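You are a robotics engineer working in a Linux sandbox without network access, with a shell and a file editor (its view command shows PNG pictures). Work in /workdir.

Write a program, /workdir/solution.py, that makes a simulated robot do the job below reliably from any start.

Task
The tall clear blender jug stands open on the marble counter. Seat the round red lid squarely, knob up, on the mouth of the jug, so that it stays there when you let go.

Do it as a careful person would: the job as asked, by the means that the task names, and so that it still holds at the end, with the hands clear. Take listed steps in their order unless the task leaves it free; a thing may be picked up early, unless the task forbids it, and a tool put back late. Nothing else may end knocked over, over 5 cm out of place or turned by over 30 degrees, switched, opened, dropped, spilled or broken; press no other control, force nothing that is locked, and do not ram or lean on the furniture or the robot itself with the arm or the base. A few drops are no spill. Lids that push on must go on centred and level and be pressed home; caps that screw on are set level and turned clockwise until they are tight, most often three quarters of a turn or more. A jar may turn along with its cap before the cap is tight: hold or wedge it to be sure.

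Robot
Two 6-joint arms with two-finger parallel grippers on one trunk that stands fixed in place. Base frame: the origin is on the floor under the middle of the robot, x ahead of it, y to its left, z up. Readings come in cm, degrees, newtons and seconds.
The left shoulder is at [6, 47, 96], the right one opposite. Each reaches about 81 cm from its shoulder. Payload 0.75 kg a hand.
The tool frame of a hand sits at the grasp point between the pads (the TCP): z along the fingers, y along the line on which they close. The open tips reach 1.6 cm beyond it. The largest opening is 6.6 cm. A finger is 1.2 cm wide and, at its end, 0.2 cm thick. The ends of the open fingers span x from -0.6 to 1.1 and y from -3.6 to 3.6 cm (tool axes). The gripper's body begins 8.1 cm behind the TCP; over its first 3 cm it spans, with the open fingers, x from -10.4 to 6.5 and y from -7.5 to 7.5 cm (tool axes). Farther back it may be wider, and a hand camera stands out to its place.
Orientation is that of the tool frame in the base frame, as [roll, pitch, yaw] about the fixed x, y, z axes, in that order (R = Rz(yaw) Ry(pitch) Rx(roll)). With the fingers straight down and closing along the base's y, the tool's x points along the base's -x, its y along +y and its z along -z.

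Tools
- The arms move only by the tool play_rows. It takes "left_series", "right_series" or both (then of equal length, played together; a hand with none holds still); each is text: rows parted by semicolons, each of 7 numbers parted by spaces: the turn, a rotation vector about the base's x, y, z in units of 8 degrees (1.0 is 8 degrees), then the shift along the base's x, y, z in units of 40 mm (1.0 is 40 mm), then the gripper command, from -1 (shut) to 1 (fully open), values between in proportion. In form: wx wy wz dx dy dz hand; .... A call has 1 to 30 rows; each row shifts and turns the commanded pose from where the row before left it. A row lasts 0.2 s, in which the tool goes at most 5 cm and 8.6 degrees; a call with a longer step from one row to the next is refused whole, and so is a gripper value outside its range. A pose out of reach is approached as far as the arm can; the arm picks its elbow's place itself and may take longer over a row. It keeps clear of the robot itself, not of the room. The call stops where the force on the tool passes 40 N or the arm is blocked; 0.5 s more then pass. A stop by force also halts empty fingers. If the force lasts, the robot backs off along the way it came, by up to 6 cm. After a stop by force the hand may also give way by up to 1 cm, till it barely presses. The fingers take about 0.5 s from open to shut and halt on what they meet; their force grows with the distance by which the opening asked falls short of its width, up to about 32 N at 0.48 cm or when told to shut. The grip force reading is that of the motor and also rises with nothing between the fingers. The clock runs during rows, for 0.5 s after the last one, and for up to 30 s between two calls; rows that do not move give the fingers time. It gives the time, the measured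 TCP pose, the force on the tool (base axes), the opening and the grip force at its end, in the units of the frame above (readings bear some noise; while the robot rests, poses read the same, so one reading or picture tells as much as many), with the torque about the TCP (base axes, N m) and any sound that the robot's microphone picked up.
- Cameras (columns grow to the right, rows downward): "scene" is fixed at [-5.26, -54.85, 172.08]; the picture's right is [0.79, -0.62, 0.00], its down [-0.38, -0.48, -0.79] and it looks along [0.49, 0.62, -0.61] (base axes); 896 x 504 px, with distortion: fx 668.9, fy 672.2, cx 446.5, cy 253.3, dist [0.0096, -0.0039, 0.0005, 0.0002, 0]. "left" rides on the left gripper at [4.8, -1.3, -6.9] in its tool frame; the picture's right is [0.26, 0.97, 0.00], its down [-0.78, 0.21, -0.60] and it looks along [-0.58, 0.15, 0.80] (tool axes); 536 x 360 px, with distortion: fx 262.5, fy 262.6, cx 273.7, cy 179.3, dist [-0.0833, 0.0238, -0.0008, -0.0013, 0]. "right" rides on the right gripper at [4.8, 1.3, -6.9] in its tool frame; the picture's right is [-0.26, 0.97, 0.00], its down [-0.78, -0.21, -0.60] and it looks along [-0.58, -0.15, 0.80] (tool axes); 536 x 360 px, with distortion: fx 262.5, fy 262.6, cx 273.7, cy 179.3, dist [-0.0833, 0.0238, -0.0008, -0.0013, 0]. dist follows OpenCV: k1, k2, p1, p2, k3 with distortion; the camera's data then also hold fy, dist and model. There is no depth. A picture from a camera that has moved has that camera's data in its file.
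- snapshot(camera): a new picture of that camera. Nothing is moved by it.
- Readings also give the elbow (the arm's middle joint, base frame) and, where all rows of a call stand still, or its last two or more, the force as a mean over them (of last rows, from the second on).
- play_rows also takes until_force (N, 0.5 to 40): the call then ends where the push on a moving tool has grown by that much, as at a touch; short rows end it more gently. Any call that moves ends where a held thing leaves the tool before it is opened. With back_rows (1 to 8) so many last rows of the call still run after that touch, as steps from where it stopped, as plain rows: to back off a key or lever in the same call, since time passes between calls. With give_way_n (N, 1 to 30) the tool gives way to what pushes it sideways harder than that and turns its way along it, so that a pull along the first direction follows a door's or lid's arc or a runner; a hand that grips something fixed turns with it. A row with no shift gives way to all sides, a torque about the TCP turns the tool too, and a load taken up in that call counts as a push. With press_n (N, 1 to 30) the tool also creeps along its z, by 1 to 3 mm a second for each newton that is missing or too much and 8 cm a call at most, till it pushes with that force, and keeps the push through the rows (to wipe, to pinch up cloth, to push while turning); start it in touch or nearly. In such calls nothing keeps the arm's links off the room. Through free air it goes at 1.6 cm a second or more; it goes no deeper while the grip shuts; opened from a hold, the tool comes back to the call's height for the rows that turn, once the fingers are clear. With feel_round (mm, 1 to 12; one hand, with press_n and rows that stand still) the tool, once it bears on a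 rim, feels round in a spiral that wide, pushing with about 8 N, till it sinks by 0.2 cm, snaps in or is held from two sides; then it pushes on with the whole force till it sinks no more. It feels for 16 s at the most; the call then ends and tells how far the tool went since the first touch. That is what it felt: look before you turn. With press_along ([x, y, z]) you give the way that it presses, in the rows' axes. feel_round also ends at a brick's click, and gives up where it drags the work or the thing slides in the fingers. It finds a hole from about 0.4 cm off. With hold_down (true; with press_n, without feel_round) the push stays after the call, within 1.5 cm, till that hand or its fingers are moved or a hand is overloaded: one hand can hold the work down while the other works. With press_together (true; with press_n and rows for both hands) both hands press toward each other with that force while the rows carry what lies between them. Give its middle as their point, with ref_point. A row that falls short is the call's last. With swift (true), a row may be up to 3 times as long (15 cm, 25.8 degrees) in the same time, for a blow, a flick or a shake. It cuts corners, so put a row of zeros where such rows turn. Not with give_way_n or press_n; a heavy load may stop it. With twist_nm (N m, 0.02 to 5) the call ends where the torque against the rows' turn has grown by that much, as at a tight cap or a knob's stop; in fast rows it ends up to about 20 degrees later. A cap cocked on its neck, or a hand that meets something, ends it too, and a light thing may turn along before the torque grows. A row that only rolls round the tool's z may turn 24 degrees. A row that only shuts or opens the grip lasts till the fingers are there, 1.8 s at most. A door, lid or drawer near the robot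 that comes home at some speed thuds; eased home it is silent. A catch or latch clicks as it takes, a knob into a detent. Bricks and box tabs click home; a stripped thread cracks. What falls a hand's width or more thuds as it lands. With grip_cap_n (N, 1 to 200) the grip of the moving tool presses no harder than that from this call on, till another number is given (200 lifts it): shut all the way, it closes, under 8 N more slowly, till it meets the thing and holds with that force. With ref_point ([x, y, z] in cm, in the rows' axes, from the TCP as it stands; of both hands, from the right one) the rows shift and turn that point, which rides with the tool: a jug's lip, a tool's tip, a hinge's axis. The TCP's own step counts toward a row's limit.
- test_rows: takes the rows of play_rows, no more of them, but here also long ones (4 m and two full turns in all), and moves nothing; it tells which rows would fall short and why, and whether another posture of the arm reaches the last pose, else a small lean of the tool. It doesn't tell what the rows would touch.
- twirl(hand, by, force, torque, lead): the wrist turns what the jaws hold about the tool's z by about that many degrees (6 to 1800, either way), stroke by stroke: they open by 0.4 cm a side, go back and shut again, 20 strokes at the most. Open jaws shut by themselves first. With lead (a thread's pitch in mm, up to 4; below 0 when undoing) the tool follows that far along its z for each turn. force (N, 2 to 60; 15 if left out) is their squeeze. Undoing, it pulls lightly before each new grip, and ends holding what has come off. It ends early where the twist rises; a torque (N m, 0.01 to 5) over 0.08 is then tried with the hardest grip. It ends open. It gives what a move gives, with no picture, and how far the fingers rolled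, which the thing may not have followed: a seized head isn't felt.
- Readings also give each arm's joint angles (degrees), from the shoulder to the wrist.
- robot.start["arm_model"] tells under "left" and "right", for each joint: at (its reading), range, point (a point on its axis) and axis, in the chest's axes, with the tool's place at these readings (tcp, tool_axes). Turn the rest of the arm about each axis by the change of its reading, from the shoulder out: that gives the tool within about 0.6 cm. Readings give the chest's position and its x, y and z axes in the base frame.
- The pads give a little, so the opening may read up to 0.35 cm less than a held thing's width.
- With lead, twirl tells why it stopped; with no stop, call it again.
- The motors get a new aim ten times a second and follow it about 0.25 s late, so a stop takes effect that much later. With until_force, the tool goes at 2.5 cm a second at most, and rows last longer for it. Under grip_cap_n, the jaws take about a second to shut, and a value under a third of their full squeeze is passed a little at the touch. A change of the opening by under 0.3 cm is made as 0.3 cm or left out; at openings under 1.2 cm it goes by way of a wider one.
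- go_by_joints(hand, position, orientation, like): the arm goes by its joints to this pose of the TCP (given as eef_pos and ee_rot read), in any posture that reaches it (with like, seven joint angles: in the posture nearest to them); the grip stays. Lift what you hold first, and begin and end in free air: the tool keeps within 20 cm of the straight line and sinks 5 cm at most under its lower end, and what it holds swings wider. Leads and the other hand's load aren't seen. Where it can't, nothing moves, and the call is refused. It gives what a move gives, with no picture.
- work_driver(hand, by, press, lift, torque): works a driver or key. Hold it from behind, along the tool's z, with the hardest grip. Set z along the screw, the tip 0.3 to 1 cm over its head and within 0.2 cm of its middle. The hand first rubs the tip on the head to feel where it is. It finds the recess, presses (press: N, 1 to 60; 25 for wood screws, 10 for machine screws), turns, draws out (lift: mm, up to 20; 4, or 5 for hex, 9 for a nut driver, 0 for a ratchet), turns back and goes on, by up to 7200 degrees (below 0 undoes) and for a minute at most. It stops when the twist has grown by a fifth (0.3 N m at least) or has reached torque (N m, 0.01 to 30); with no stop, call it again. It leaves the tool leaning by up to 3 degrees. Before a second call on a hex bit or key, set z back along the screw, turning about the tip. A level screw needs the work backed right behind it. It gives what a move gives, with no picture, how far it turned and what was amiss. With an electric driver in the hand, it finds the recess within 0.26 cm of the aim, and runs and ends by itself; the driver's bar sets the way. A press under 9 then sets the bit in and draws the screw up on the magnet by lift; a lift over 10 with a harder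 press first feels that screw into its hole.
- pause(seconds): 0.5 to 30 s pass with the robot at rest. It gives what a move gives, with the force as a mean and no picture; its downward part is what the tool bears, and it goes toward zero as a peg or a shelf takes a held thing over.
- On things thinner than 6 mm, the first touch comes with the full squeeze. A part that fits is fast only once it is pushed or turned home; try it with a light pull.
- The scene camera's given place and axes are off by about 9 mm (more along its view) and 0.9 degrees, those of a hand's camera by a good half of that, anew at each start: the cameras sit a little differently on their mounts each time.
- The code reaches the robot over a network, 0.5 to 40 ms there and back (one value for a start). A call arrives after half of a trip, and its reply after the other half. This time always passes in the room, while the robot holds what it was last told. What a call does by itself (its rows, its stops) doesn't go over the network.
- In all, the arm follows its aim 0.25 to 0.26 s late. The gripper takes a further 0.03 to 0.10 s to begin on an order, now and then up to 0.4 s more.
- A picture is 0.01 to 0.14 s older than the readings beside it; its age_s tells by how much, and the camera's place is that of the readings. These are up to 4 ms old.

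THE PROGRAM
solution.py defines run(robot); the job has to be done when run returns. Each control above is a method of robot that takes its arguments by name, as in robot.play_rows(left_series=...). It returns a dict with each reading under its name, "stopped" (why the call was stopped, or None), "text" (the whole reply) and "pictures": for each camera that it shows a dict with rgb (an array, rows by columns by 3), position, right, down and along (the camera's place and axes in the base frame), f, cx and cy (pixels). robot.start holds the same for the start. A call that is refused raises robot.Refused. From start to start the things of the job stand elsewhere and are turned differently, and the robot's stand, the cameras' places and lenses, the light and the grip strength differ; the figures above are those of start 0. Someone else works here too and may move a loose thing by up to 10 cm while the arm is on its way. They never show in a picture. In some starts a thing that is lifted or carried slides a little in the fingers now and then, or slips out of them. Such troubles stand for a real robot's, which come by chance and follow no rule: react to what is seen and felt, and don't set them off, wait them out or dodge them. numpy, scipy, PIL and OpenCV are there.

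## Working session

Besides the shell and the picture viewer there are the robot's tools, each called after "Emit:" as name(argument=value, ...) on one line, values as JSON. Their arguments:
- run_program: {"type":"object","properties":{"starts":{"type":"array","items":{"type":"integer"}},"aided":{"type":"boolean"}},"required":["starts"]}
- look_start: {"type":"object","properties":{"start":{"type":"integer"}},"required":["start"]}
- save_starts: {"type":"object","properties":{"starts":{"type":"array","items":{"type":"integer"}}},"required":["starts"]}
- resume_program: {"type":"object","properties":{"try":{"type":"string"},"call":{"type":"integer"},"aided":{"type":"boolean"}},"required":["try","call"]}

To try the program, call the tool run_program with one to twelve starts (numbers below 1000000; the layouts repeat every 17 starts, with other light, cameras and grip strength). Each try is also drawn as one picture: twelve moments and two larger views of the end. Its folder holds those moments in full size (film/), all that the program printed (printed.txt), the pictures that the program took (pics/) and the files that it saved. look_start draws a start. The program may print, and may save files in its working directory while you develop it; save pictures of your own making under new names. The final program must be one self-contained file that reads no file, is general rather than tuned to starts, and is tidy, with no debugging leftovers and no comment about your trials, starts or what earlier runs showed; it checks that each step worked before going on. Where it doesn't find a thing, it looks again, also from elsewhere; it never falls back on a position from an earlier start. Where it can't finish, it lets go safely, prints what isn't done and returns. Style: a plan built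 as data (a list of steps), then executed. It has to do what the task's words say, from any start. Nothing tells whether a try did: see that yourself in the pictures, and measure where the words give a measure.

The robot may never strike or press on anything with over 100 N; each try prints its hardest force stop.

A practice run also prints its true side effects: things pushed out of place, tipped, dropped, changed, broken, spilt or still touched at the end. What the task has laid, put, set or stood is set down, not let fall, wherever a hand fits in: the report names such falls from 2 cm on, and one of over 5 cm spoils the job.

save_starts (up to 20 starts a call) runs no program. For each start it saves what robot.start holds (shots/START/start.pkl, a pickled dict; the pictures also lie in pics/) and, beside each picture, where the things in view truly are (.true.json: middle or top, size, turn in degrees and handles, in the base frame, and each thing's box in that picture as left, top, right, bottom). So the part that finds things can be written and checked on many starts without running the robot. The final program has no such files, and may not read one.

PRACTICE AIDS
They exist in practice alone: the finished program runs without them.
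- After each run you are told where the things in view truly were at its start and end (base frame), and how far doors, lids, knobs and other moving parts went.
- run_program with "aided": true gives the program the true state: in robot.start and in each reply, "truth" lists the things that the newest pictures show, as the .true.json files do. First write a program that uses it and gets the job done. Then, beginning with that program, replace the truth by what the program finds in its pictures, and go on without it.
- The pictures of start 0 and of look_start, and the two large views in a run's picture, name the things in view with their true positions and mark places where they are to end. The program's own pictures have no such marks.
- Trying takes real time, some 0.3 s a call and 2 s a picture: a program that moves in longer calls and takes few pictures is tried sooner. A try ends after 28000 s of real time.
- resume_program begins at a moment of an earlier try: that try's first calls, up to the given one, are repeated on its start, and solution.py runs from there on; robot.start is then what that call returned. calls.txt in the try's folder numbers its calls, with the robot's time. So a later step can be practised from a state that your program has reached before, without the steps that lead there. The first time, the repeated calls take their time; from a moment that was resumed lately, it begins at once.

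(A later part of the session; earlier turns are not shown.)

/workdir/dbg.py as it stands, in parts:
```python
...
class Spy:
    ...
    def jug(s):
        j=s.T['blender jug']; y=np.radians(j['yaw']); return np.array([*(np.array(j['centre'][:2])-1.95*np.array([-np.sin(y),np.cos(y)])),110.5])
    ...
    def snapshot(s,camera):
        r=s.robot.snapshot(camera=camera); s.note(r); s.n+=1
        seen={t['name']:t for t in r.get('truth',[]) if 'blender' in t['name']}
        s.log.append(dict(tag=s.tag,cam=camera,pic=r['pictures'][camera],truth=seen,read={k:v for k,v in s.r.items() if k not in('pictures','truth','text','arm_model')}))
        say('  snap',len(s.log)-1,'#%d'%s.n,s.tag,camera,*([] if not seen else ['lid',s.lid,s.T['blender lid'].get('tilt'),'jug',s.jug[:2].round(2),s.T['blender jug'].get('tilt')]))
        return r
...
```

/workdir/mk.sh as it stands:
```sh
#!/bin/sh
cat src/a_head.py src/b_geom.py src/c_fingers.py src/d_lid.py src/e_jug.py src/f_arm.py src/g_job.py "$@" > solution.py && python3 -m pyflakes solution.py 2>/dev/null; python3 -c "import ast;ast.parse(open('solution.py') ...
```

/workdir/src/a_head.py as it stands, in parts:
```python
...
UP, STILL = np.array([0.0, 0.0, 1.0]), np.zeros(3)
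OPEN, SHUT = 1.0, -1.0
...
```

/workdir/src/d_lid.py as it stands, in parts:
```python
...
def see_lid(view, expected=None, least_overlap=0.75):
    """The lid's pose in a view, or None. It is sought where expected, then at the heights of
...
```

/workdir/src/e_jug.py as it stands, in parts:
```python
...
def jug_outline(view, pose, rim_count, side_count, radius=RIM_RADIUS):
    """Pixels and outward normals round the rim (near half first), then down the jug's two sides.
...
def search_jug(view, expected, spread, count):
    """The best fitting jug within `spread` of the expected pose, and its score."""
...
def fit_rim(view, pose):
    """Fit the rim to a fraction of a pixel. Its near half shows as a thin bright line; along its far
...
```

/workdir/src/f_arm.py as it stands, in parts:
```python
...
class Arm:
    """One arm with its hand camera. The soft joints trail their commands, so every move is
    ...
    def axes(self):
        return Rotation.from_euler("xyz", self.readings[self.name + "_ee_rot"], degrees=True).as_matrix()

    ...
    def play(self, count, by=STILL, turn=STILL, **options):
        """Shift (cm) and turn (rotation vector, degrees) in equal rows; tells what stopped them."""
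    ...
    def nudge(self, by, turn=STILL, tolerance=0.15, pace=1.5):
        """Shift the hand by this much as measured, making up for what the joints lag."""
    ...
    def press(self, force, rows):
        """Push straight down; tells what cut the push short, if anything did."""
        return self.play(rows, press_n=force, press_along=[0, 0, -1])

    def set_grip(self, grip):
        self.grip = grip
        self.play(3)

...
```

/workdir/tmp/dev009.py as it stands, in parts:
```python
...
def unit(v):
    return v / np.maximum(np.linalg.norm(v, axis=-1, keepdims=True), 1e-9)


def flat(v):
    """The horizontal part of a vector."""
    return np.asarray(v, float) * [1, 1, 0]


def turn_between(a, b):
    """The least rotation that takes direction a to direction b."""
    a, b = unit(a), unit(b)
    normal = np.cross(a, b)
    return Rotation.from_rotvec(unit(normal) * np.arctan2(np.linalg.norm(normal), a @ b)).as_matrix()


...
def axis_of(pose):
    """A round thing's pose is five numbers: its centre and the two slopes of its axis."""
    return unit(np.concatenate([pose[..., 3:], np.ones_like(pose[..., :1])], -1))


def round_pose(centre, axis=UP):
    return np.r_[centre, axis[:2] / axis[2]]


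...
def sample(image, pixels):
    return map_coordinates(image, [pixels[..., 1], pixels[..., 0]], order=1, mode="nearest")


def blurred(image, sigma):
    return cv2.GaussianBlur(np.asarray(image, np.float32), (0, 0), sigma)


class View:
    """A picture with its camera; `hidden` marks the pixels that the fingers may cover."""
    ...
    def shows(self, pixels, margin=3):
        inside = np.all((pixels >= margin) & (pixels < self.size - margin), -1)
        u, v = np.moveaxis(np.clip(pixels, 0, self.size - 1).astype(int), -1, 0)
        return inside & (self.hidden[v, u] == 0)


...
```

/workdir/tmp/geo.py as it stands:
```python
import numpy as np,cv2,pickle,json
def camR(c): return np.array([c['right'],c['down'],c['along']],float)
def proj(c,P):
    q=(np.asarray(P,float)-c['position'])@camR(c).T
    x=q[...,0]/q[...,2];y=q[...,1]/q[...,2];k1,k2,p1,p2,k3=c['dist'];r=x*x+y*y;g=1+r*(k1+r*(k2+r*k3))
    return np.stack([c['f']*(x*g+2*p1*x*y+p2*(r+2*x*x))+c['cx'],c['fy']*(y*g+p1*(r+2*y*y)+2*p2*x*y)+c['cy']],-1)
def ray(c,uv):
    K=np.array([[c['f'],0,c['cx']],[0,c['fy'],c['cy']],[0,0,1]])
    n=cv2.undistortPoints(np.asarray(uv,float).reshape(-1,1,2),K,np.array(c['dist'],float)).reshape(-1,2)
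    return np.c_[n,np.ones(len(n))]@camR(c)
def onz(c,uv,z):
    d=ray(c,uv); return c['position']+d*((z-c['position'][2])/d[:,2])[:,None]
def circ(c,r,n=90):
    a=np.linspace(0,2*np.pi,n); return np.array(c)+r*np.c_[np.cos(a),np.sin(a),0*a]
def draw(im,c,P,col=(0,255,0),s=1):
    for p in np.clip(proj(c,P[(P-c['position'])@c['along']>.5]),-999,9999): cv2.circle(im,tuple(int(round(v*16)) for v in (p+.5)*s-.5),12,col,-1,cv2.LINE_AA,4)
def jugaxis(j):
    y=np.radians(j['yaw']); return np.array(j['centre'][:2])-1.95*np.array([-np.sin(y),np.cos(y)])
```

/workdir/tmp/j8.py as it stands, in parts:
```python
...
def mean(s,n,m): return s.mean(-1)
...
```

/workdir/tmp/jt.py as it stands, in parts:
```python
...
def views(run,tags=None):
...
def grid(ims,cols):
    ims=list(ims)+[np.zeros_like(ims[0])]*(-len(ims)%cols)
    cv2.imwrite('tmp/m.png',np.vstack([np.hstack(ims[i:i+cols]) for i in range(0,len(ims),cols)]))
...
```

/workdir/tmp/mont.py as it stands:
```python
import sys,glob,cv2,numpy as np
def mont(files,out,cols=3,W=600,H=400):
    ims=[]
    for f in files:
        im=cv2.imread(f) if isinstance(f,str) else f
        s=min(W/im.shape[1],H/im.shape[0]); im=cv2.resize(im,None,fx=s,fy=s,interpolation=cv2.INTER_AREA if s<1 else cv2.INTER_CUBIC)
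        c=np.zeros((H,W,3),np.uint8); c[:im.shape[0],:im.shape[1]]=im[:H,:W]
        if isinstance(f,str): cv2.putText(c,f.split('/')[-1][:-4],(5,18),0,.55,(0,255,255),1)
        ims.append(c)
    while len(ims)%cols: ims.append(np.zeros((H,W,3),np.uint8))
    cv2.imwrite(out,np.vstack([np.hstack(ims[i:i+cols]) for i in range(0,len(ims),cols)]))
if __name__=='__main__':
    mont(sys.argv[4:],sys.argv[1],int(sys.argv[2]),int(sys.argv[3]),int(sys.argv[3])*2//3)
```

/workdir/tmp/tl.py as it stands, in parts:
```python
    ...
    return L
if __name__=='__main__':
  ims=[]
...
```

```bash
cd /workdir && sed -n '131,134p' runs/016_start1/calls.txt | cut -c1-200; cat > x3.py <<'E'

def run(robot):
    spy=Spy(robot)
    arm=Arm.__new__(Arm); arm.robot=spy; arm.readings=dict(robot.start); arm.name='left'; arm.side=1; arm.grip=SHUT; arm.heard_snap=False
    axes0,p0=arm.axes,arm.tcp
    last=5
    for force in (5,8,11,14,17,19,21,23,25,27,29,30):
        back=Rotation.from_matrix(axes0@arm.axes.T).as_rotvec(degrees=True)
        turn=back+0.3*(force-last)*np.cross(UP,arm.forward); last=force
        stop=arm.play(7,STILL,turn,press_n=force,press_along=[0,0,-1])
        spy.snapshot('right')
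        if stop or arm.heard_snap: break
    arm.press(1,12); spy.snapshot('right')
    print(open('trace.txt').read())
E
./mk.sh dbg.py x3.py
```

```text
131 140.9 s play_rows
132 141.7 s play_rows
133 141.7 s snapshot
134 144.1 s play_rows
```

Emit:
resume_program(try="runs/016_start1", call=132, aided=true)

```text
start 1: the program ran to its end; ended at 152 s after 10 calls; force stops 1, the hardest at 40 N; side effects: blender lid is still touched; picture: runs/017_start1/film.png
truly, at the start (base frame, cm): blender lid middle [50.2, -14.4, 92.0], turned 86.0 degrees; blender jug middle [47.8, 4.6, 100.3], turned 87.0 degrees; wine bottle cap middle [50.5, -49.5, 121.1], turned -90.0 degrees; wine bottle middle [50.5, -49.5, 106.3], turned -90.0 degrees; kitchen roll middle [50.0, -37.0, 102.7], turned -90.0 degrees; wine cooler middle [50.5, -49.5, 99.5], turned -90.0 degrees; kitchen roll stand middle [50.0, -37.0, 106.7], turned -90.0 degrees; pale green towel middle [50.3, 41.5, 90.7], its own corners [[41.8, 63.2, 90.7], [41.8, 19.8, 90.7], [58.8, 19.9, 90.7], [58.7, 63.1, 90.7]], 100% lying open; white tray middle [50.3, 42.5, 91.3], turned -90.0 degrees; mini oven door middle [63.3, 41.2, 106.1], turned to 0.0 degrees (shut 0.0, open 80.0); air fryer heat dial middle [64.7, -39.5, 114.0], turned to 0.0 degrees (shut 0.0, open 270.0); sandwich press switch middle [66.0, 30.0, 119.1], turned to -0.0 degrees (shut 0.0, open 20.0); microwave start key middle [62.6, -24.8, 106.5], slid to -0.0 (shut 0.0, open 0.3); water box tap button middle [40.4, 80.5, 95.7], slid to -0.0 (shut 0.0, open 0.4); microwave stop key middle [62.6, -24.8, 102.5], slid to -0.0 (shut 0.0, open 0.3); water box middle [50.0, 80.5, 104.5], turned -90.0 degrees
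truly, at the end (base frame, cm): blender lid middle [49.1, 4.9, 112.7], turned 162.0 degrees; blender jug middle [47.5, 4.8, 100.3], turned 87.0 degrees; mini oven heat dial middle [62.2, 20.7, 111.0], turned to 0.0 degrees (shut 0.0, open 250.0); microwave door middle [64.0, -4.1, 103.6], turned to 0.0 degrees (shut 0.0, open 92.0); mini oven mode dial middle [62.2, 20.7, 104.0], turned to 0.0 degrees (shut 0.0, open 120.0); mini oven timer middle [62.2, 20.7, 97.0], turned to 0.0 degrees (shut 0.0, open 240.0); sandwich press switch middle [66.0, 30.0, 119.1], turned to -0.0 degrees (shut 0.0, open 20.0); microwave start key middle [62.6, -24.8, 106.5], slid to -0.0 (shut 0.0, open 0.3); microwave stop key middle [62.6, -24.8, 102.5], slid to -0.0 (shut 0.0, open 0.3); round baking tray middle [79.0, -14.0, 117.8], turned -90.0 degrees; kitchen roll middle [50.0, -37.0, 102.7], turned -90.0 degrees; microwave time dial middle [62.2, -24.8, 95.8], turned to 0.0 degrees (shut 0.0, open 300.0); jar of coarse salt middle [87.0, 6.0, 120.6], turned -90.0 degrees; mini oven door middle [63.3, 41.2, 106.1], turned to 0.0 degrees (shut 0.0, open 80.0); kitchen roll stand middle [50.0, -37.0, 106.7], turned -90.0 degrees; lid of the jar of coarse salt middle [87.0, 6.0, 124.9], turned -90.0 degrees
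truly, parts that move: mini oven door turns from 0 (shut) to 80 (open) degrees: 0 at the start, 0 to 0 on the way, 0 at the end; air fryer heat dial turns from 0 (shut) to 270 (open) degrees: 0 at the start, 0 to 0 on the way, 0 at the end; sandwich press switch turns from 0 (shut) to 20 (open) degrees: -0 at the start, -0 to -0 on the way, -0 at the end; microwave start key slides from 0 (shut) to 3 (open) mm: -0 at the start, -0 to -0 on the way, -0 at the end; water box tap button slides from 0 (shut) to 4 (open) mm: -0 at the start, -0 to -0 on the way, -0 at the end; microwave stop key slides from 0 (shut) to 3 (open) mm: -0 at the start, -0 to -0 on the way, -0 at the end; mini oven heat dial turns from 0 (shut) to 250 (open) degrees: 0 at the start, 0 to 0 on the way, 0 at the end; mini oven mode dial turns from 0 (shut) to 120 (open) degrees: 0 at the start, 0 to 0 on the way, 0 at the end
    #1 143.6 l by [0. 0. 0.] at [48.94, 5.15, 114.89] p56.8 F [14.2, -13.0, 13.6] J [71, -1, 37] op 4.6 5  
  snap 0 #2  right lid [ 49.6   4.5 112.7] 0 jug [49.65  4.5 ] 0
    #3 145.5 l by [0. 0. 0.] at [48.84, 5.24, 114.91] p57.0 F [2.9, -3.4, 5.5] J [72, -1, 36] op 4.6 8  
  snap 1 #4  right lid [ 49.5   4.5 112.7] 1 jug [49.65  4.5 ] 1
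    #5 147.4 l by [0. 0. 0.] at [48.67, 5.35, 114.91] p57.6 F [8.9, -6.7, 16.1] J [73, -2, 35] op 4.6 11  
  snap 2 #6  right lid [ 49.3   4.6 112.7] 1 jug [49.55  4.6 ] 1
    #7 149.4 l by [0. 0. 0.] at [48.57, 5.49, 114.83] p57.3 F [13.0, -12.8, 28.7] J [73, -1, 35] op 4.6 14  HEARD snap
  snap 3 #8  right lid [ 49.2   4.8 112.6] 1 jug [49.45  4.6 ] 1
    #9 152.3 l by [0. 0. 0.] at [48.45, 5.62, 114.88] p55.7 F [-8.9, 8.1, 3.4] J [72, -1, 38] op 4.6 1  
  snap 4 #10  right lid [ 49.1   4.9 112.7] 2 jug [49.45  4.7 ] 2
```

```bash
cd /workdir && cat > x3.py <<'E'

def run(robot):
    spy=Spy(robot)
    arm=Arm.__new__(Arm); arm.robot=spy; arm.readings=dict(robot.start); arm.name='left'; arm.side=1; arm.grip=SHUT; arm.heard_snap=False
    axes0,p0=arm.axes,arm.tcp
    for i in range(16):
        back=Rotation.from_matrix(axes0@arm.axes.T).as_rotvec(degrees=True)
        turn=back+0.6*np.cross(UP,arm.forward)
        stop=arm.play(2,flat(p0-arm.tcp)+0.1*arm.forward-0.35*UP,turn)
        if stop or arm.heard_snap: break
    spy.snapshot('right')
    if not stop: arm.play(3,-1.0*UP,until_force=0.5)
    spy.snapshot('right')
    arm.set_grip(OPEN); spy.snapshot('right')
    arm.nudge(4*UP,tolerance=1); spy.snapshot('right')
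E
./mk.sh dbg.py x3.py
```

```text
(no output)
```

Emit:
resume_program(try="runs/016_start1", call=132, aided=true)

```text
start 1: the program ran to its end; ended at 156 s after 19 calls; force stops 0; side effects: none; picture: runs/018_start1/film.png
truly, at the start (base frame, cm): blender lid middle [50.2, -14.4, 92.0], turned 86.0 degrees; blender jug middle [47.8, 4.6, 100.3], turned 87.0 degrees; wine bottle cap middle [50.5, -49.5, 121.1], turned -90.0 degrees; wine bottle middle [50.5, -49.5, 106.3], turned -90.0 degrees; kitchen roll middle [50.0, -37.0, 102.7], turned -90.0 degrees; wine cooler middle [50.5, -49.5, 99.5], turned -90.0 degrees; kitchen roll stand middle [50.0, -37.0, 106.7], turned -90.0 degrees; pale green towel middle [50.3, 41.5, 90.7], its own corners [[41.8, 63.2, 90.7], [41.8, 19.8, 90.7], [58.8, 19.9, 90.7], [58.7, 63.1, 90.7]], 100% lying open; white tray middle [50.3, 42.5, 91.3], turned -90.0 degrees; mini oven door middle [63.3, 41.2, 106.1], turned to 0.0 degrees (shut 0.0, open 80.0); air fryer heat dial middle [64.7, -39.5, 114.0], turned to 0.0 degrees (shut 0.0, open 270.0); sandwich press switch middle [66.0, 30.0, 119.1], turned to -0.0 degrees (shut 0.0, open 20.0); microwave start key middle [62.6, -24.8, 106.5], slid to -0.0 (shut 0.0, open 0.3); water box tap button middle [40.4, 80.5, 95.7], slid to -0.0 (shut 0.0, open 0.4); microwave stop key middle [62.6, -24.8, 102.5], slid to -0.0 (shut 0.0, open 0.3); water box middle [50.0, 80.5, 104.5], turned -90.0 degrees
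truly, at the end (base frame, cm): blender lid middle [49.7, 4.5, 112.5], turned 162.0 degrees; blender jug middle [47.8, 4.6, 100.3], turned 87.0 degrees; mini oven heat dial middle [62.2, 20.7, 111.0], turned to 0.0 degrees (shut 0.0, open 250.0); microwave door middle [64.0, -4.1, 103.6], turned to 0.0 degrees (shut 0.0, open 92.0); mini oven mode dial middle [62.2, 20.7, 104.0], turned to 0.0 degrees (shut 0.0, open 120.0); sandwich press switch middle [66.0, 30.0, 119.1], turned to -0.0 degrees (shut 0.0, open 20.0); mini oven timer middle [62.2, 20.7, 97.0], turned to 0.0 degrees (shut 0.0, open 240.0); microwave start key middle [62.6, -24.8, 106.5], slid to -0.0 (shut 0.0, open 0.3); microwave stop key middle [62.6, -24.8, 102.5], slid to -0.0 (shut 0.0, open 0.3); round baking tray middle [79.0, -14.0, 117.8], turned -90.0 degrees; kitchen roll middle [50.0, -37.0, 102.7], turned -90.0 degrees; microwave time dial middle [62.2, -24.8, 95.8], turned to 0.0 degrees (shut 0.0, open 300.0); jar of coarse salt middle [87.0, 6.0, 120.6], turned -90.0 degrees; lid of the jar of coarse salt middle [87.0, 6.0, 124.9], turned -90.0 degrees; kitchen roll stand middle [50.0, -37.0, 106.7], turned -90.0 degrees; mini oven door middle [63.3, 41.2, 106.1], turned to 0.0 degrees (shut 0.0, open 80.0)
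truly, parts that move: mini oven door turns from 0 (shut) to 80 (open) degrees: 0 at the start, 0 to 0 on the way, 0 at the end; air fryer heat dial turns from 0 (shut) to 270 (open) degrees: 0 at the start, 0 to 0 on the way, 0 at the end; sandwich press switch turns from 0 (shut) to 20 (open) degrees: -0 at the start, -0 to -0 on the way, -0 at the end; microwave start key slides from 0 (shut) to 3 (open) mm: -0 at the start, -0 to -0 on the way, -0 at the end; water box tap button slides from 0 (shut) to 4 (open) mm: -0 at the start, -0 to -0 on the way, -0 at the end; microwave stop key slides from 0 (shut) to 3 (open) mm: -0 at the start, -0 to -0 on the way, -0 at the end; mini oven heat dial turns from 0 (shut) to 250 (open) degrees: 0 at the start, 0 to 0 on the way, 0 at the end; microwave door turns from 0 (shut) to 92 (open) degrees: 0 at the start, 0 to 0 on the way, 0 at the end
```

```bash
cd /workdir && cat $(ls -d runs/*_start1 | tail -1)/trace.txt | sed -e 's/  */ /g' | cut -c1-330
```

```text
 #1 142.6 l by [ 0.07 -0.07 -0.35] at [48.92, 5.16, 114.9] p56.5 F [7.1, -7.0, 6.7] J [71, -1, 37] op 4.6 
 #2 143.5 l by [ 0.11 -0.1 -0.35] at [48.93, 5.16, 114.89] p56.6 F [8.3, -7.5, 11.3] J [71, -1, 37] op 4.6 
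 #3 144.4 l by [ 0.1 -0.1 -0.35] at [48.89, 5.27, 114.92] p56.0 F [-9.6, 10.2, -3.4] J [70, -1, 38] op 4.6 
 #4 145.3 l by [ 0.14 -0.21 -0.35] at [48.95, 5.25, 114.89] p56.1 F [-9.6, 10.5, -0.5] J [70, -1, 38] op 4.6 
 #5 146.2 l by [ 0.08 -0.19 -0.35] at [49.06, 5.11, 114.88] p56.4 F [-6.0, 9.1, 4.9] J [70, -1, 37] op 4.6 
 #6 147.1 l by [-0.03 -0.05 -0.35] at [49.11, 5.05, 114.87] p56.6 F [-9.6, 10.9, 2.4] J [70, -1, 37] op 4.6 
 #7 148.1 l by [-0.08 0.01 -0.35] at [49.11, 5.06, 114.87] p56.6 F [-4.4, 6.2, 7.0] J [70, -1, 37] op 4.6 
 #8 149.0 l by [-0.08 0. -0.35] at [49.11, 5.07, 114.86] p56.5 F [3.1, -0.1, 12.8] J [70, -1, 37] op 4.6 
 #9 149.9 l by [-0.08 -0.01 -0.35] at [49.11, 5.1, 114.84] p56.4 F [0.2, 2.5, 11.1] J [70, -1, 37] op 4.6 
 #10 150.8 l by [-0.08 -0.04 -0.35] at [49.12, 5.1, 114.84] p56.5 F [11.4, -7.6, 25.6] J [70, -1, 37] op 4.6 
 #11 151.7 l by [-0.09 -0.04 -0.35] at [49.07, 5.13, 114.81] p56.6 F [14.3, -11.4, 27.1] J [71, -1, 37] op 4.6 
 #12 152.6 l by [-0.04 -0.07 -0.35] at [49.03, 5.15, 114.76] p56.5 F [6.4, -2.9, 21.0] J [71, -1, 37] op 4.6 HEARD snap
 snap 0 #13 right lid [ 49.6 4.5 112.6] 0 jug [49.65 4.5 ] 0
 #14 153.6 l by [ 0. 0. -1.] at [49.07, 5.16, 114.76] p56.6 F [-2.2, 3.4, -3.7] J [71, -1, 37] op 4.6 STOP stopped in row 2 (left hand): the force on the tool changed by as much as was asked; the commanded pose now lies on the row's line, as far along as the tool got 
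 snap 1 #15 right lid [ 49.7 4.5 112.6] 0 jug [49.75 4.5 ] 0
 #16 154.9 l by [0. 0. 0.] at [49.07, 5.16, 114.77] p56.6 F [-3.2, 1.4, -2.9] J [71, -1, 37] op 6.59 
 snap 2 #17 right lid [ 49.7 4.5 112.5] 0 jug [49.75 4.5 ] 0
 #18 156.0 l by [0. 0. 4.] at [48.88, 5.37, 119.23] p57.1 F [-14.9, 14.6, -12.4] J [61, -1, 45] op 6.59 
 snap 3 #19 right lid [ 49.7 4.5 112.5] 0 jug [49.75 4.5 ] 0
```

```bash
cd /workdir && cat > tmp/k1.py <<'E'
# build data set: rim pictures with reference rim from lid fits
exec(open('tmp/jt.py').read())
D=[]
for run in sys.argv[1:]:
    V=list(views(run,('find_rim','lid_over_rim','confirm')))
    groups=[]
    for v in V:
        if v.tag=='find_rim' and (not groups or groups[-1][1] or np.linalg.norm(v.origin-groups[-1][0][-1].origin)>1): groups.append([[],[]])
        if groups: groups[-1][0 if v.tag=='find_rim' else 1].append(v)
    for R,L in groups:
        if not L: continue
        p0,s=search_jug(R[-1],R[-1].jug,np.array([4,4,3.5,.11,.11]),60000); p=fit_rim(R[-1],p0); rot=turn_between(UP,axis_of(p))
        refs=[];axs=[]
        for v in L:
            if v.lid is None: continue
            off=v.lid[:3]-R[-1].jug[:3]
            if off[2]>3.5: continue
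            lid=see_lid(v,round_pose(p[:3]+rot@off,axis_of(p)))
            if lid is None: continue
            if v.tag=='confirm': conf=lid[:3]-rot@off; axs.append(lid[3:])
            elif off[2]<0.05: axs.append(lid[3:])
            refs.append(lid[:3]-rot@off)
        refs=np.array(refs); ref=np.r_[refs.mean(0),np.mean(axs,0)]
        print(run,len(R),len(refs),ref[:3].round(2),'sd',refs.std(0).round(2),'last',(refs[-1]-refs.mean(0)).round(2),np.degrees(ref[3:]).round(1),'drift',[(r.origin-L[0].origin).round(2) for r in R],flush=True)
        for r in R:
            q,s=search_jug(r,r.jug,np.array([4,4,3.5,.11,.11]),60000)
            e=r.e; del r.e
            D.append(dict(name=run+':%d'%r.i,view=r.__dict__,start=q,ref=ref))
pickle.dump(D,open('tmp/rims_%s.pkl'%sys.argv[1],'wb'))
E
(python3 tmp/k1.py 015_start10 016_start8 016_start2 016_start6 > tmp/o1.txt 2>&1 &); python3 tmp/k1.py 016_start1 016_start4 016_start9 013_start20; sleep 8; cat tmp/o1.txt
```

```text
016_start1 2 9 [ 49.83   4.36 109.97] sd [0.04 0.04 0.03] last [0.04 0.05 0.04] [0.3 1.5] drift [array([-0.23, -0.08,  0.03]), array([-0.02, -0.01,  0.03])]
016_start4 2 8 [ 46.88   3.08 110.7 ] sd [0.04 0.03 0.02] last [ 0.02  0.   -0.  ] [-0.6  0.5] drift [array([-0.28, -0.12, -0.13]), array([-0.01,  0.  ,  0.02])]
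016_start4 2 9 [ 46.89   3.15 110.73] sd [0.05 0.04 0.03] last [-0.05  0.05  0.02] [-0.7  0.1] drift [array([-0.29, -0.15, -0.15]), array([-0.01, -0.02,  0.01])]
016_start9 2 10 [ 46.7   16.64 110.64] sd [0.06 0.05 0.03] last [ 0.03 -0.05  0.04] [ 5.3 -3.1] drift [array([-0.26, -0.11, -0.04]), array([-0.01, -0.01,  0.03])]
013_start20 2 13 [ 51.18   2.55 109.73] sd [0.06 0.04 0.04] last [-0.06 -0.02  0.04] [ 4.1 -2.3] drift [array([-0.18, -0.13, -0.09]), array([ 0.  , -0.01,  0.01])]
015_start10 2 10 [ 33.11  11.12 110.19] sd [0.05 0.05 0.05] last [0.08 0.03 0.05] [ 1.4 -0.1] drift [array([-0.21, -0.27, -0.03]), array([ 0.  , -0.02,  0.02])]
016_start8 2 10 [ 50.44  11.96 110.9 ] sd [0.03 0.09 0.04] last [ 0.06 -0.02  0.01] [-5.7  2.4] drift [array([-0.27, -0.08,  0.03]), array([-0.01, -0.01,  0.02])]
016_start2 2 9 [ 47.34  13.82 109.84] sd [0.03 0.05 0.03] last [-0.01  0.07  0.03] [-2.6  3.2] drift [array([-0.2 , -0.15,  0.02]), array([-0.01, -0.01,  0.04])]
016_start6 2 10 [ 41.72   4.16 110.24] sd [0.03 0.05 0.04] last [0.05 0.07 0.04] [-0.6  1.1] drift [array([-0.18, -0.07, -0.08]), array([-0.02, -0.01,  0.02])]
```

```bash
cd /workdir && cat > tmp/k2.py <<'E'
exec(open('tmp/jt.py').read())
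def load():
    D=[]
    for f in sorted(glob.glob('tmp/rims_*.pkl')):
        for d in pickle.load(open(f,'rb')):
            v=View.__new__(View); v.__dict__.update(d['view']); v.name,v.start,v.ref=d['name'],d['start'],d['ref']; D.append(v)
    return D
D=load()
if __name__=='__main__':
  ims=[]
  for v in D[1::2]:
    px,n=jug_outline(v,v.ref,360,140,6.6)
    sc=v.focal[0]/((v.ref[:3]-v.origin)@v.axes[2])
    steps=np.arange(8,-10,-0.25)
    P=px[None]+steps[:,None,None]*n[None]
    im=np.stack([sample(v.rgb[:,:,c],P) for c in (2,1,0)],-1)
    im=cv2.resize((255*(np.clip(im,0,255)/255)**.75).astype(np.uint8),None,fx=2.4,fy=2,interpolation=cv2.INTER_LINEAR)
    for x in range(0,im.shape[1],24): im[64:66,x:x+3]=(0,255,0)
    for x in (180,360,500): im[:,int(x*2.4)]=(0,0,255)
    cv2.putText(im,v.name+' %.1fpx/cm'%sc,(5,12),0,.45,(0,255,255),1); im[-2:]=0
    ims.append(im)
  grid(ims,1)
E
python3 tmp/k2.py
```

```text
(no output)
```

View /workdir/tmp/m.png

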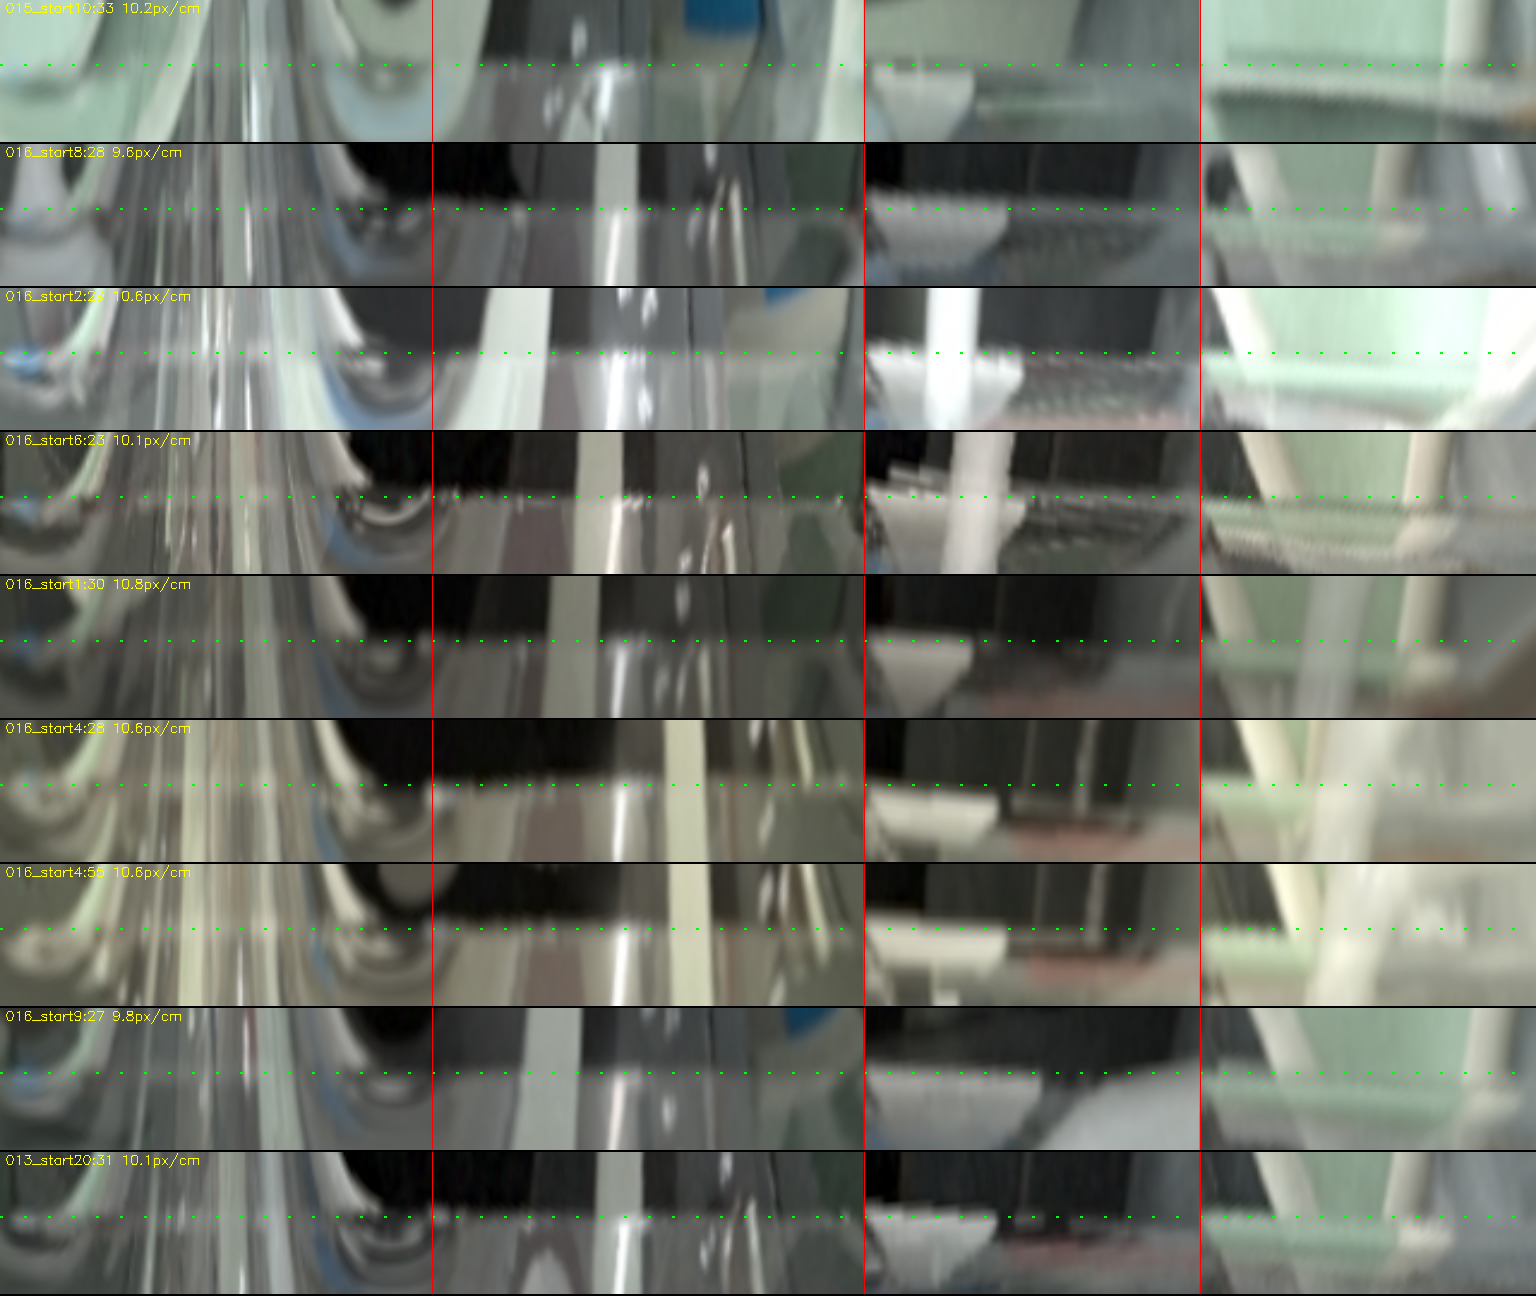

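```bash
cd /workdir && cat > tmp/k3.py <<'E'
exec(open('tmp/k2.py').read().split("if __name__")[0])
P={}
for v in D:
    run,i=v.name.split(':')
    for w in views(run,('lid_over_rim',)):
        if w.i>int(i) and w.lid is not None and abs(w.lid[2]-110.5)<.01:
            P[v.name]=see_lid(w,v.ref); break
    print(v.name,None if v.name not in P else ((P[v.name][:3]-v.ref[:3])@axis_of(v.ref)).round(3),None if v.name not in P else np.degrees(P[v.name][3:]-v.ref[3:]).round(1))
pickle.dump(P,open('tmp/planes.pkl','wb'))
E
python3 tmp/k3.py
cat > tmp/k4.py <<'E'
exec(open('tmp/k2.py').read().split("if __name__")[0])
PL=pickle.load(open('tmp/planes.pkl','rb'))
def fit(view,pose,plane=None,LR=6.5,FR=6.6,SR=6.6,end=.21,mode='old',sw=1.0,outer=0.0,sc=24):
    rim_count, side_count = 120, sc
    index = np.arange(rim_count + 2 * side_count)
    on_line = index < rim_count // 2; side=index>=rim_count
    usable = side | (np.abs(index % (rim_count // 2) - (rim_count - 2) / 4) < end * rim_count)
    shade = blurred(view.rgb.mean(2), 0.7)
    def outline(x):
        o=[jug_outline(view, x, rim_count, side_count, r) for r in (LR,FR,SR)]
        return [np.where(on_line[:, None], a, np.where(side[:,None],c,b)) for a, b, c in zip(*o)]
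    if plane is not None:
        n=axis_of(plane); s=pose[:3]-view.origin; pose=np.r_[view.origin+s*((plane[:3]-view.origin)@n)/(s@n),pose[3:]]
    for reach, slack in ((5, 1.5), (4, 0.8), (2.5, 0.5), (1.5, 0.4)):
        pixels, normals = outline(pose)
        steps = np.arange(-reach, reach + 0.01, 0.125)
        alongs = np.linspace(-2, 2, 5)[:, None, None, None] * (normals[:, None, ::-1] * [1, -1])
        def profile(shift):
            return sample(shade, pixels[:, None] + (steps[:, None] + shift) * normals[:, None] + alongs).mean(0)
        line = profile(0) - (profile(-2) + profile(2)) / 2
        edge = profile(-0.75) - profile(0.75)
        if mode=='pol':
            out=profile(2.5); edge=edge*np.where(out>HAZE*np.median(shade[shade>0])**0+0,-1,1)
        if mode=='outer':
            busy=np.max([np.abs(profile(k-.75)-profile(k+.75)) for k in (2,2.5,3,3.5,4)],0)
            edge=np.where(side[:,None],np.abs(edge)/(np.abs(edge)+outer+3*busy)*12*(np.abs(edge)>=np.maximum(np.abs(profile(-1)-profile(.5)),np.abs(profile(-.5)-profile(1)))-1e-9*0),edge)
        if mode=='abs': edge=np.where(side[:,None],np.abs(edge),edge)
        response = np.where(on_line[:, None], 2 * line, edge)
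        peak = response.argmax(1)
        strength = np.maximum(response.max(1), 0) * usable * view.shows(pixels) * (peak > 0) * (peak < len(steps) - 1)
        weight, found = strength / (strength + 6)*np.where(side,sw,1), pixels + steps[peak, None] * normals
        def misfit(x):
            miss = ((outline(x)[0] - found) * normals).sum(1)
            r=weight * np.sign(miss) * np.sqrt(np.log1p((miss / slack) ** 2))
            if plane is not None: r=np.r_[r,(x[:3]-plane[:3])@axis_of(plane)/.005,(x[3:]-plane[3:])/TS]
            return r
        pose = least_squares(misfit, pose, x_scale=[1, 1, 1, 0.1, 0.1], xtol=1e-6, max_nfev=30).x
    return pose
HAZE=140; TS=.01
def ev(name,plane=False,**k):
    E=[]
    for v in D:
        if plane and PL.get(v.name) is None: continue
        p=fit(v,v.start,PL[v.name] if plane else None,**k)
        R=turn_between(axis_of(v.ref),UP); s=unit(flat(R@(v.ref[:3]-v.origin))); d=R@(p[:3]-v.ref[:3])
        E.append([d@s,d@np.cross(UP,s),d[2]])
    E=np.array(E); r=np.hypot(*(E-E.mean(0))[:,:2].T)
    print('%-28s mean'%name,E.mean(0).round(2),'sd',E.std(0).round(3),'r',np.sort(r).round(2)[[len(r)//2,-4,-2,-1]],flush=True); return E
if __name__=='__main__':
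    print(ev('old').round(2).T)
    print(ev('old plane',True).round(2).T)
    for pl in (False,True):
        ev('abs',pl,mode='abs'); ev('pol',pl,mode='pol'); ev('outer4',pl,mode='outer',outer=4,SR=6.68); ev('outer10',pl,mode='outer',outer=10,SR=6.68)
        ev('sw.3',pl,sw=.3); ev('sw0',pl,sw=0); ev('end.24',pl,end=.24); ev('end.24 sw.3',pl,end=.24,sw=.3)
E
python3 tmp/k4.py
```

```text
015_start10:20 0.031 [0.  0.2]
015_start10:33 0.031 [0.  0.2]
016_start8:16 -0.013 [0.  0.1]
016_start8:28 -0.013 [0.  0.1]
016_start2:18 0.03 [0.  0.1]
016_start2:29 0.03 [0.  0.1]
016_start6:13 -0.023 [0.  0.1]
016_start6:23 -0.023 [0.  0.1]
016_start1:18 0.021 [0.1 0.2]
016_start1:30 0.021 [0.1 0.2]
016_start4:17 0.029 [0. 0.]
016_start4:28 0.029 [0. 0.]
016_start4:45 -0.024 [-0.   0.1]
016_start4:55 -0.024 [-0.   0.1]
016_start9:16 0.047 [0. 0.]
016_start9:27 0.047 [0. 0.]
013_start20:17 None None
013_start20:31 None None
old                          mean [ 0.04 -0.03 -0.02] sd [0.151 0.076 0.068] r [0.15 0.24 0.26 0.33]
[[ 0.26  0.3  -0.2  -0.22  0.12  0.18 -0.03  0.18 -0.07  0.02  0.21  0.05
   0.04  0.06  0.06 -0.03 -0.16 -0.15]
 [ 0.09 -0.24 -0.07 -0.09 -0.01 -0.02 -0.06 -0.12 -0.06 -0.03  0.01  0.12
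   0.01  0.01 -0.05  0.   -0.06 -0.  ]
 [-0.08 -0.14  0.13  0.07 -0.04 -0.11  0.01 -0.11  0.02 -0.04  0.02 -0.02
  -0.04 -0.04 -0.03 -0.01  0.06  0.07]]
old plane                    mean [-0.03 -0.04  0.01] sd [0.096 0.096 0.025] r [0.09 0.15 0.24 0.32]
[[ 0.06 -0.15  0.11 -0.03 -0.04 -0.12  0.04 -0.02 -0.07 -0.11  0.2  -0.04
   0.01  0.03 -0.12 -0.16]
 [ 0.05 -0.34 -0.13 -0.13 -0.02 -0.   -0.05 -0.08 -0.06 -0.01  0.01  0.11
   0.01  0.   -0.03  0.  ]
 [ 0.03  0.03 -0.01 -0.01  0.03  0.03 -0.02 -0.02  0.02  0.02  0.03  0.03
  -0.02 -0.02  0.05  0.05]]
abs                          mean [ 0.2  -0.06 -0.08] sd [0.345 0.07  0.148] r [0.3  0.47 0.53 0.57]
pol                          mean [ 0.17 -0.05 -0.07] sd [0.359 0.044 0.157] r [0.28 0.54 0.59 0.6 ]
outer4                       mean [ 0.25 -0.02 -0.1 ] sd [0.246 0.089 0.093] r [0.15 0.36 0.5  0.56]
outer10                      mean [ 0.25 -0.02 -0.1 ] sd [0.257 0.089 0.098] r [0.17 0.33 0.52 0.6 ]
sw.3                         mean [-0.03 -0.03  0.01] sd [0.298 0.133 0.12 ] r [0.28 0.4  0.48 0.74]
sw0                          mean [-0.14 -0.06  0.05] sd [0.398 0.136 0.155] r [0.33 0.5  0.69 0.86]
end.24                       mean [-0.   -0.03  0.  ] sd [0.18  0.086 0.071] r [0.13 0.2  0.4  0.45]
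end.24 sw.3                  mean [-0.05 -0.04  0.02] sd [0.228 0.173 0.081] r [0.23 0.4  0.5  0.55]
abs                          mean [-0.03 -0.07  0.01] sd [0.094 0.119 0.025] r [0.11 0.18 0.24 0.35]
pol                          mean [-0.03 -0.07  0.01] sd [0.092 0.12  0.025] r [0.1  0.19 0.24 0.35]
outer4                       mean [-0.01 -0.    0.01] sd [0.113 0.116 0.026] r [0.14 0.17 0.25 0.38]
outer10                      mean [-0.02 -0.02  0.01] sd [0.103 0.147 0.026] r [0.15 0.19 0.31 0.4 ]
sw.3                         mean [-0.03 -0.04  0.01] sd [0.105 0.133 0.026] r [0.12 0.2  0.29 0.35]
sw0                          mean [-0.03 -0.03  0.01] sd [0.107 0.141 0.026] r [0.15 0.2  0.29 0.37]
end.24                       mean [-0.02 -0.04  0.01] sd [0.098 0.095 0.025] r [0.1  0.16 0.22 0.31]
end.24 sw.3                  mean [-0.04 -0.05  0.01] sd [0.106 0.139 0.025] r [0.12 0.17 0.28 0.43]
```

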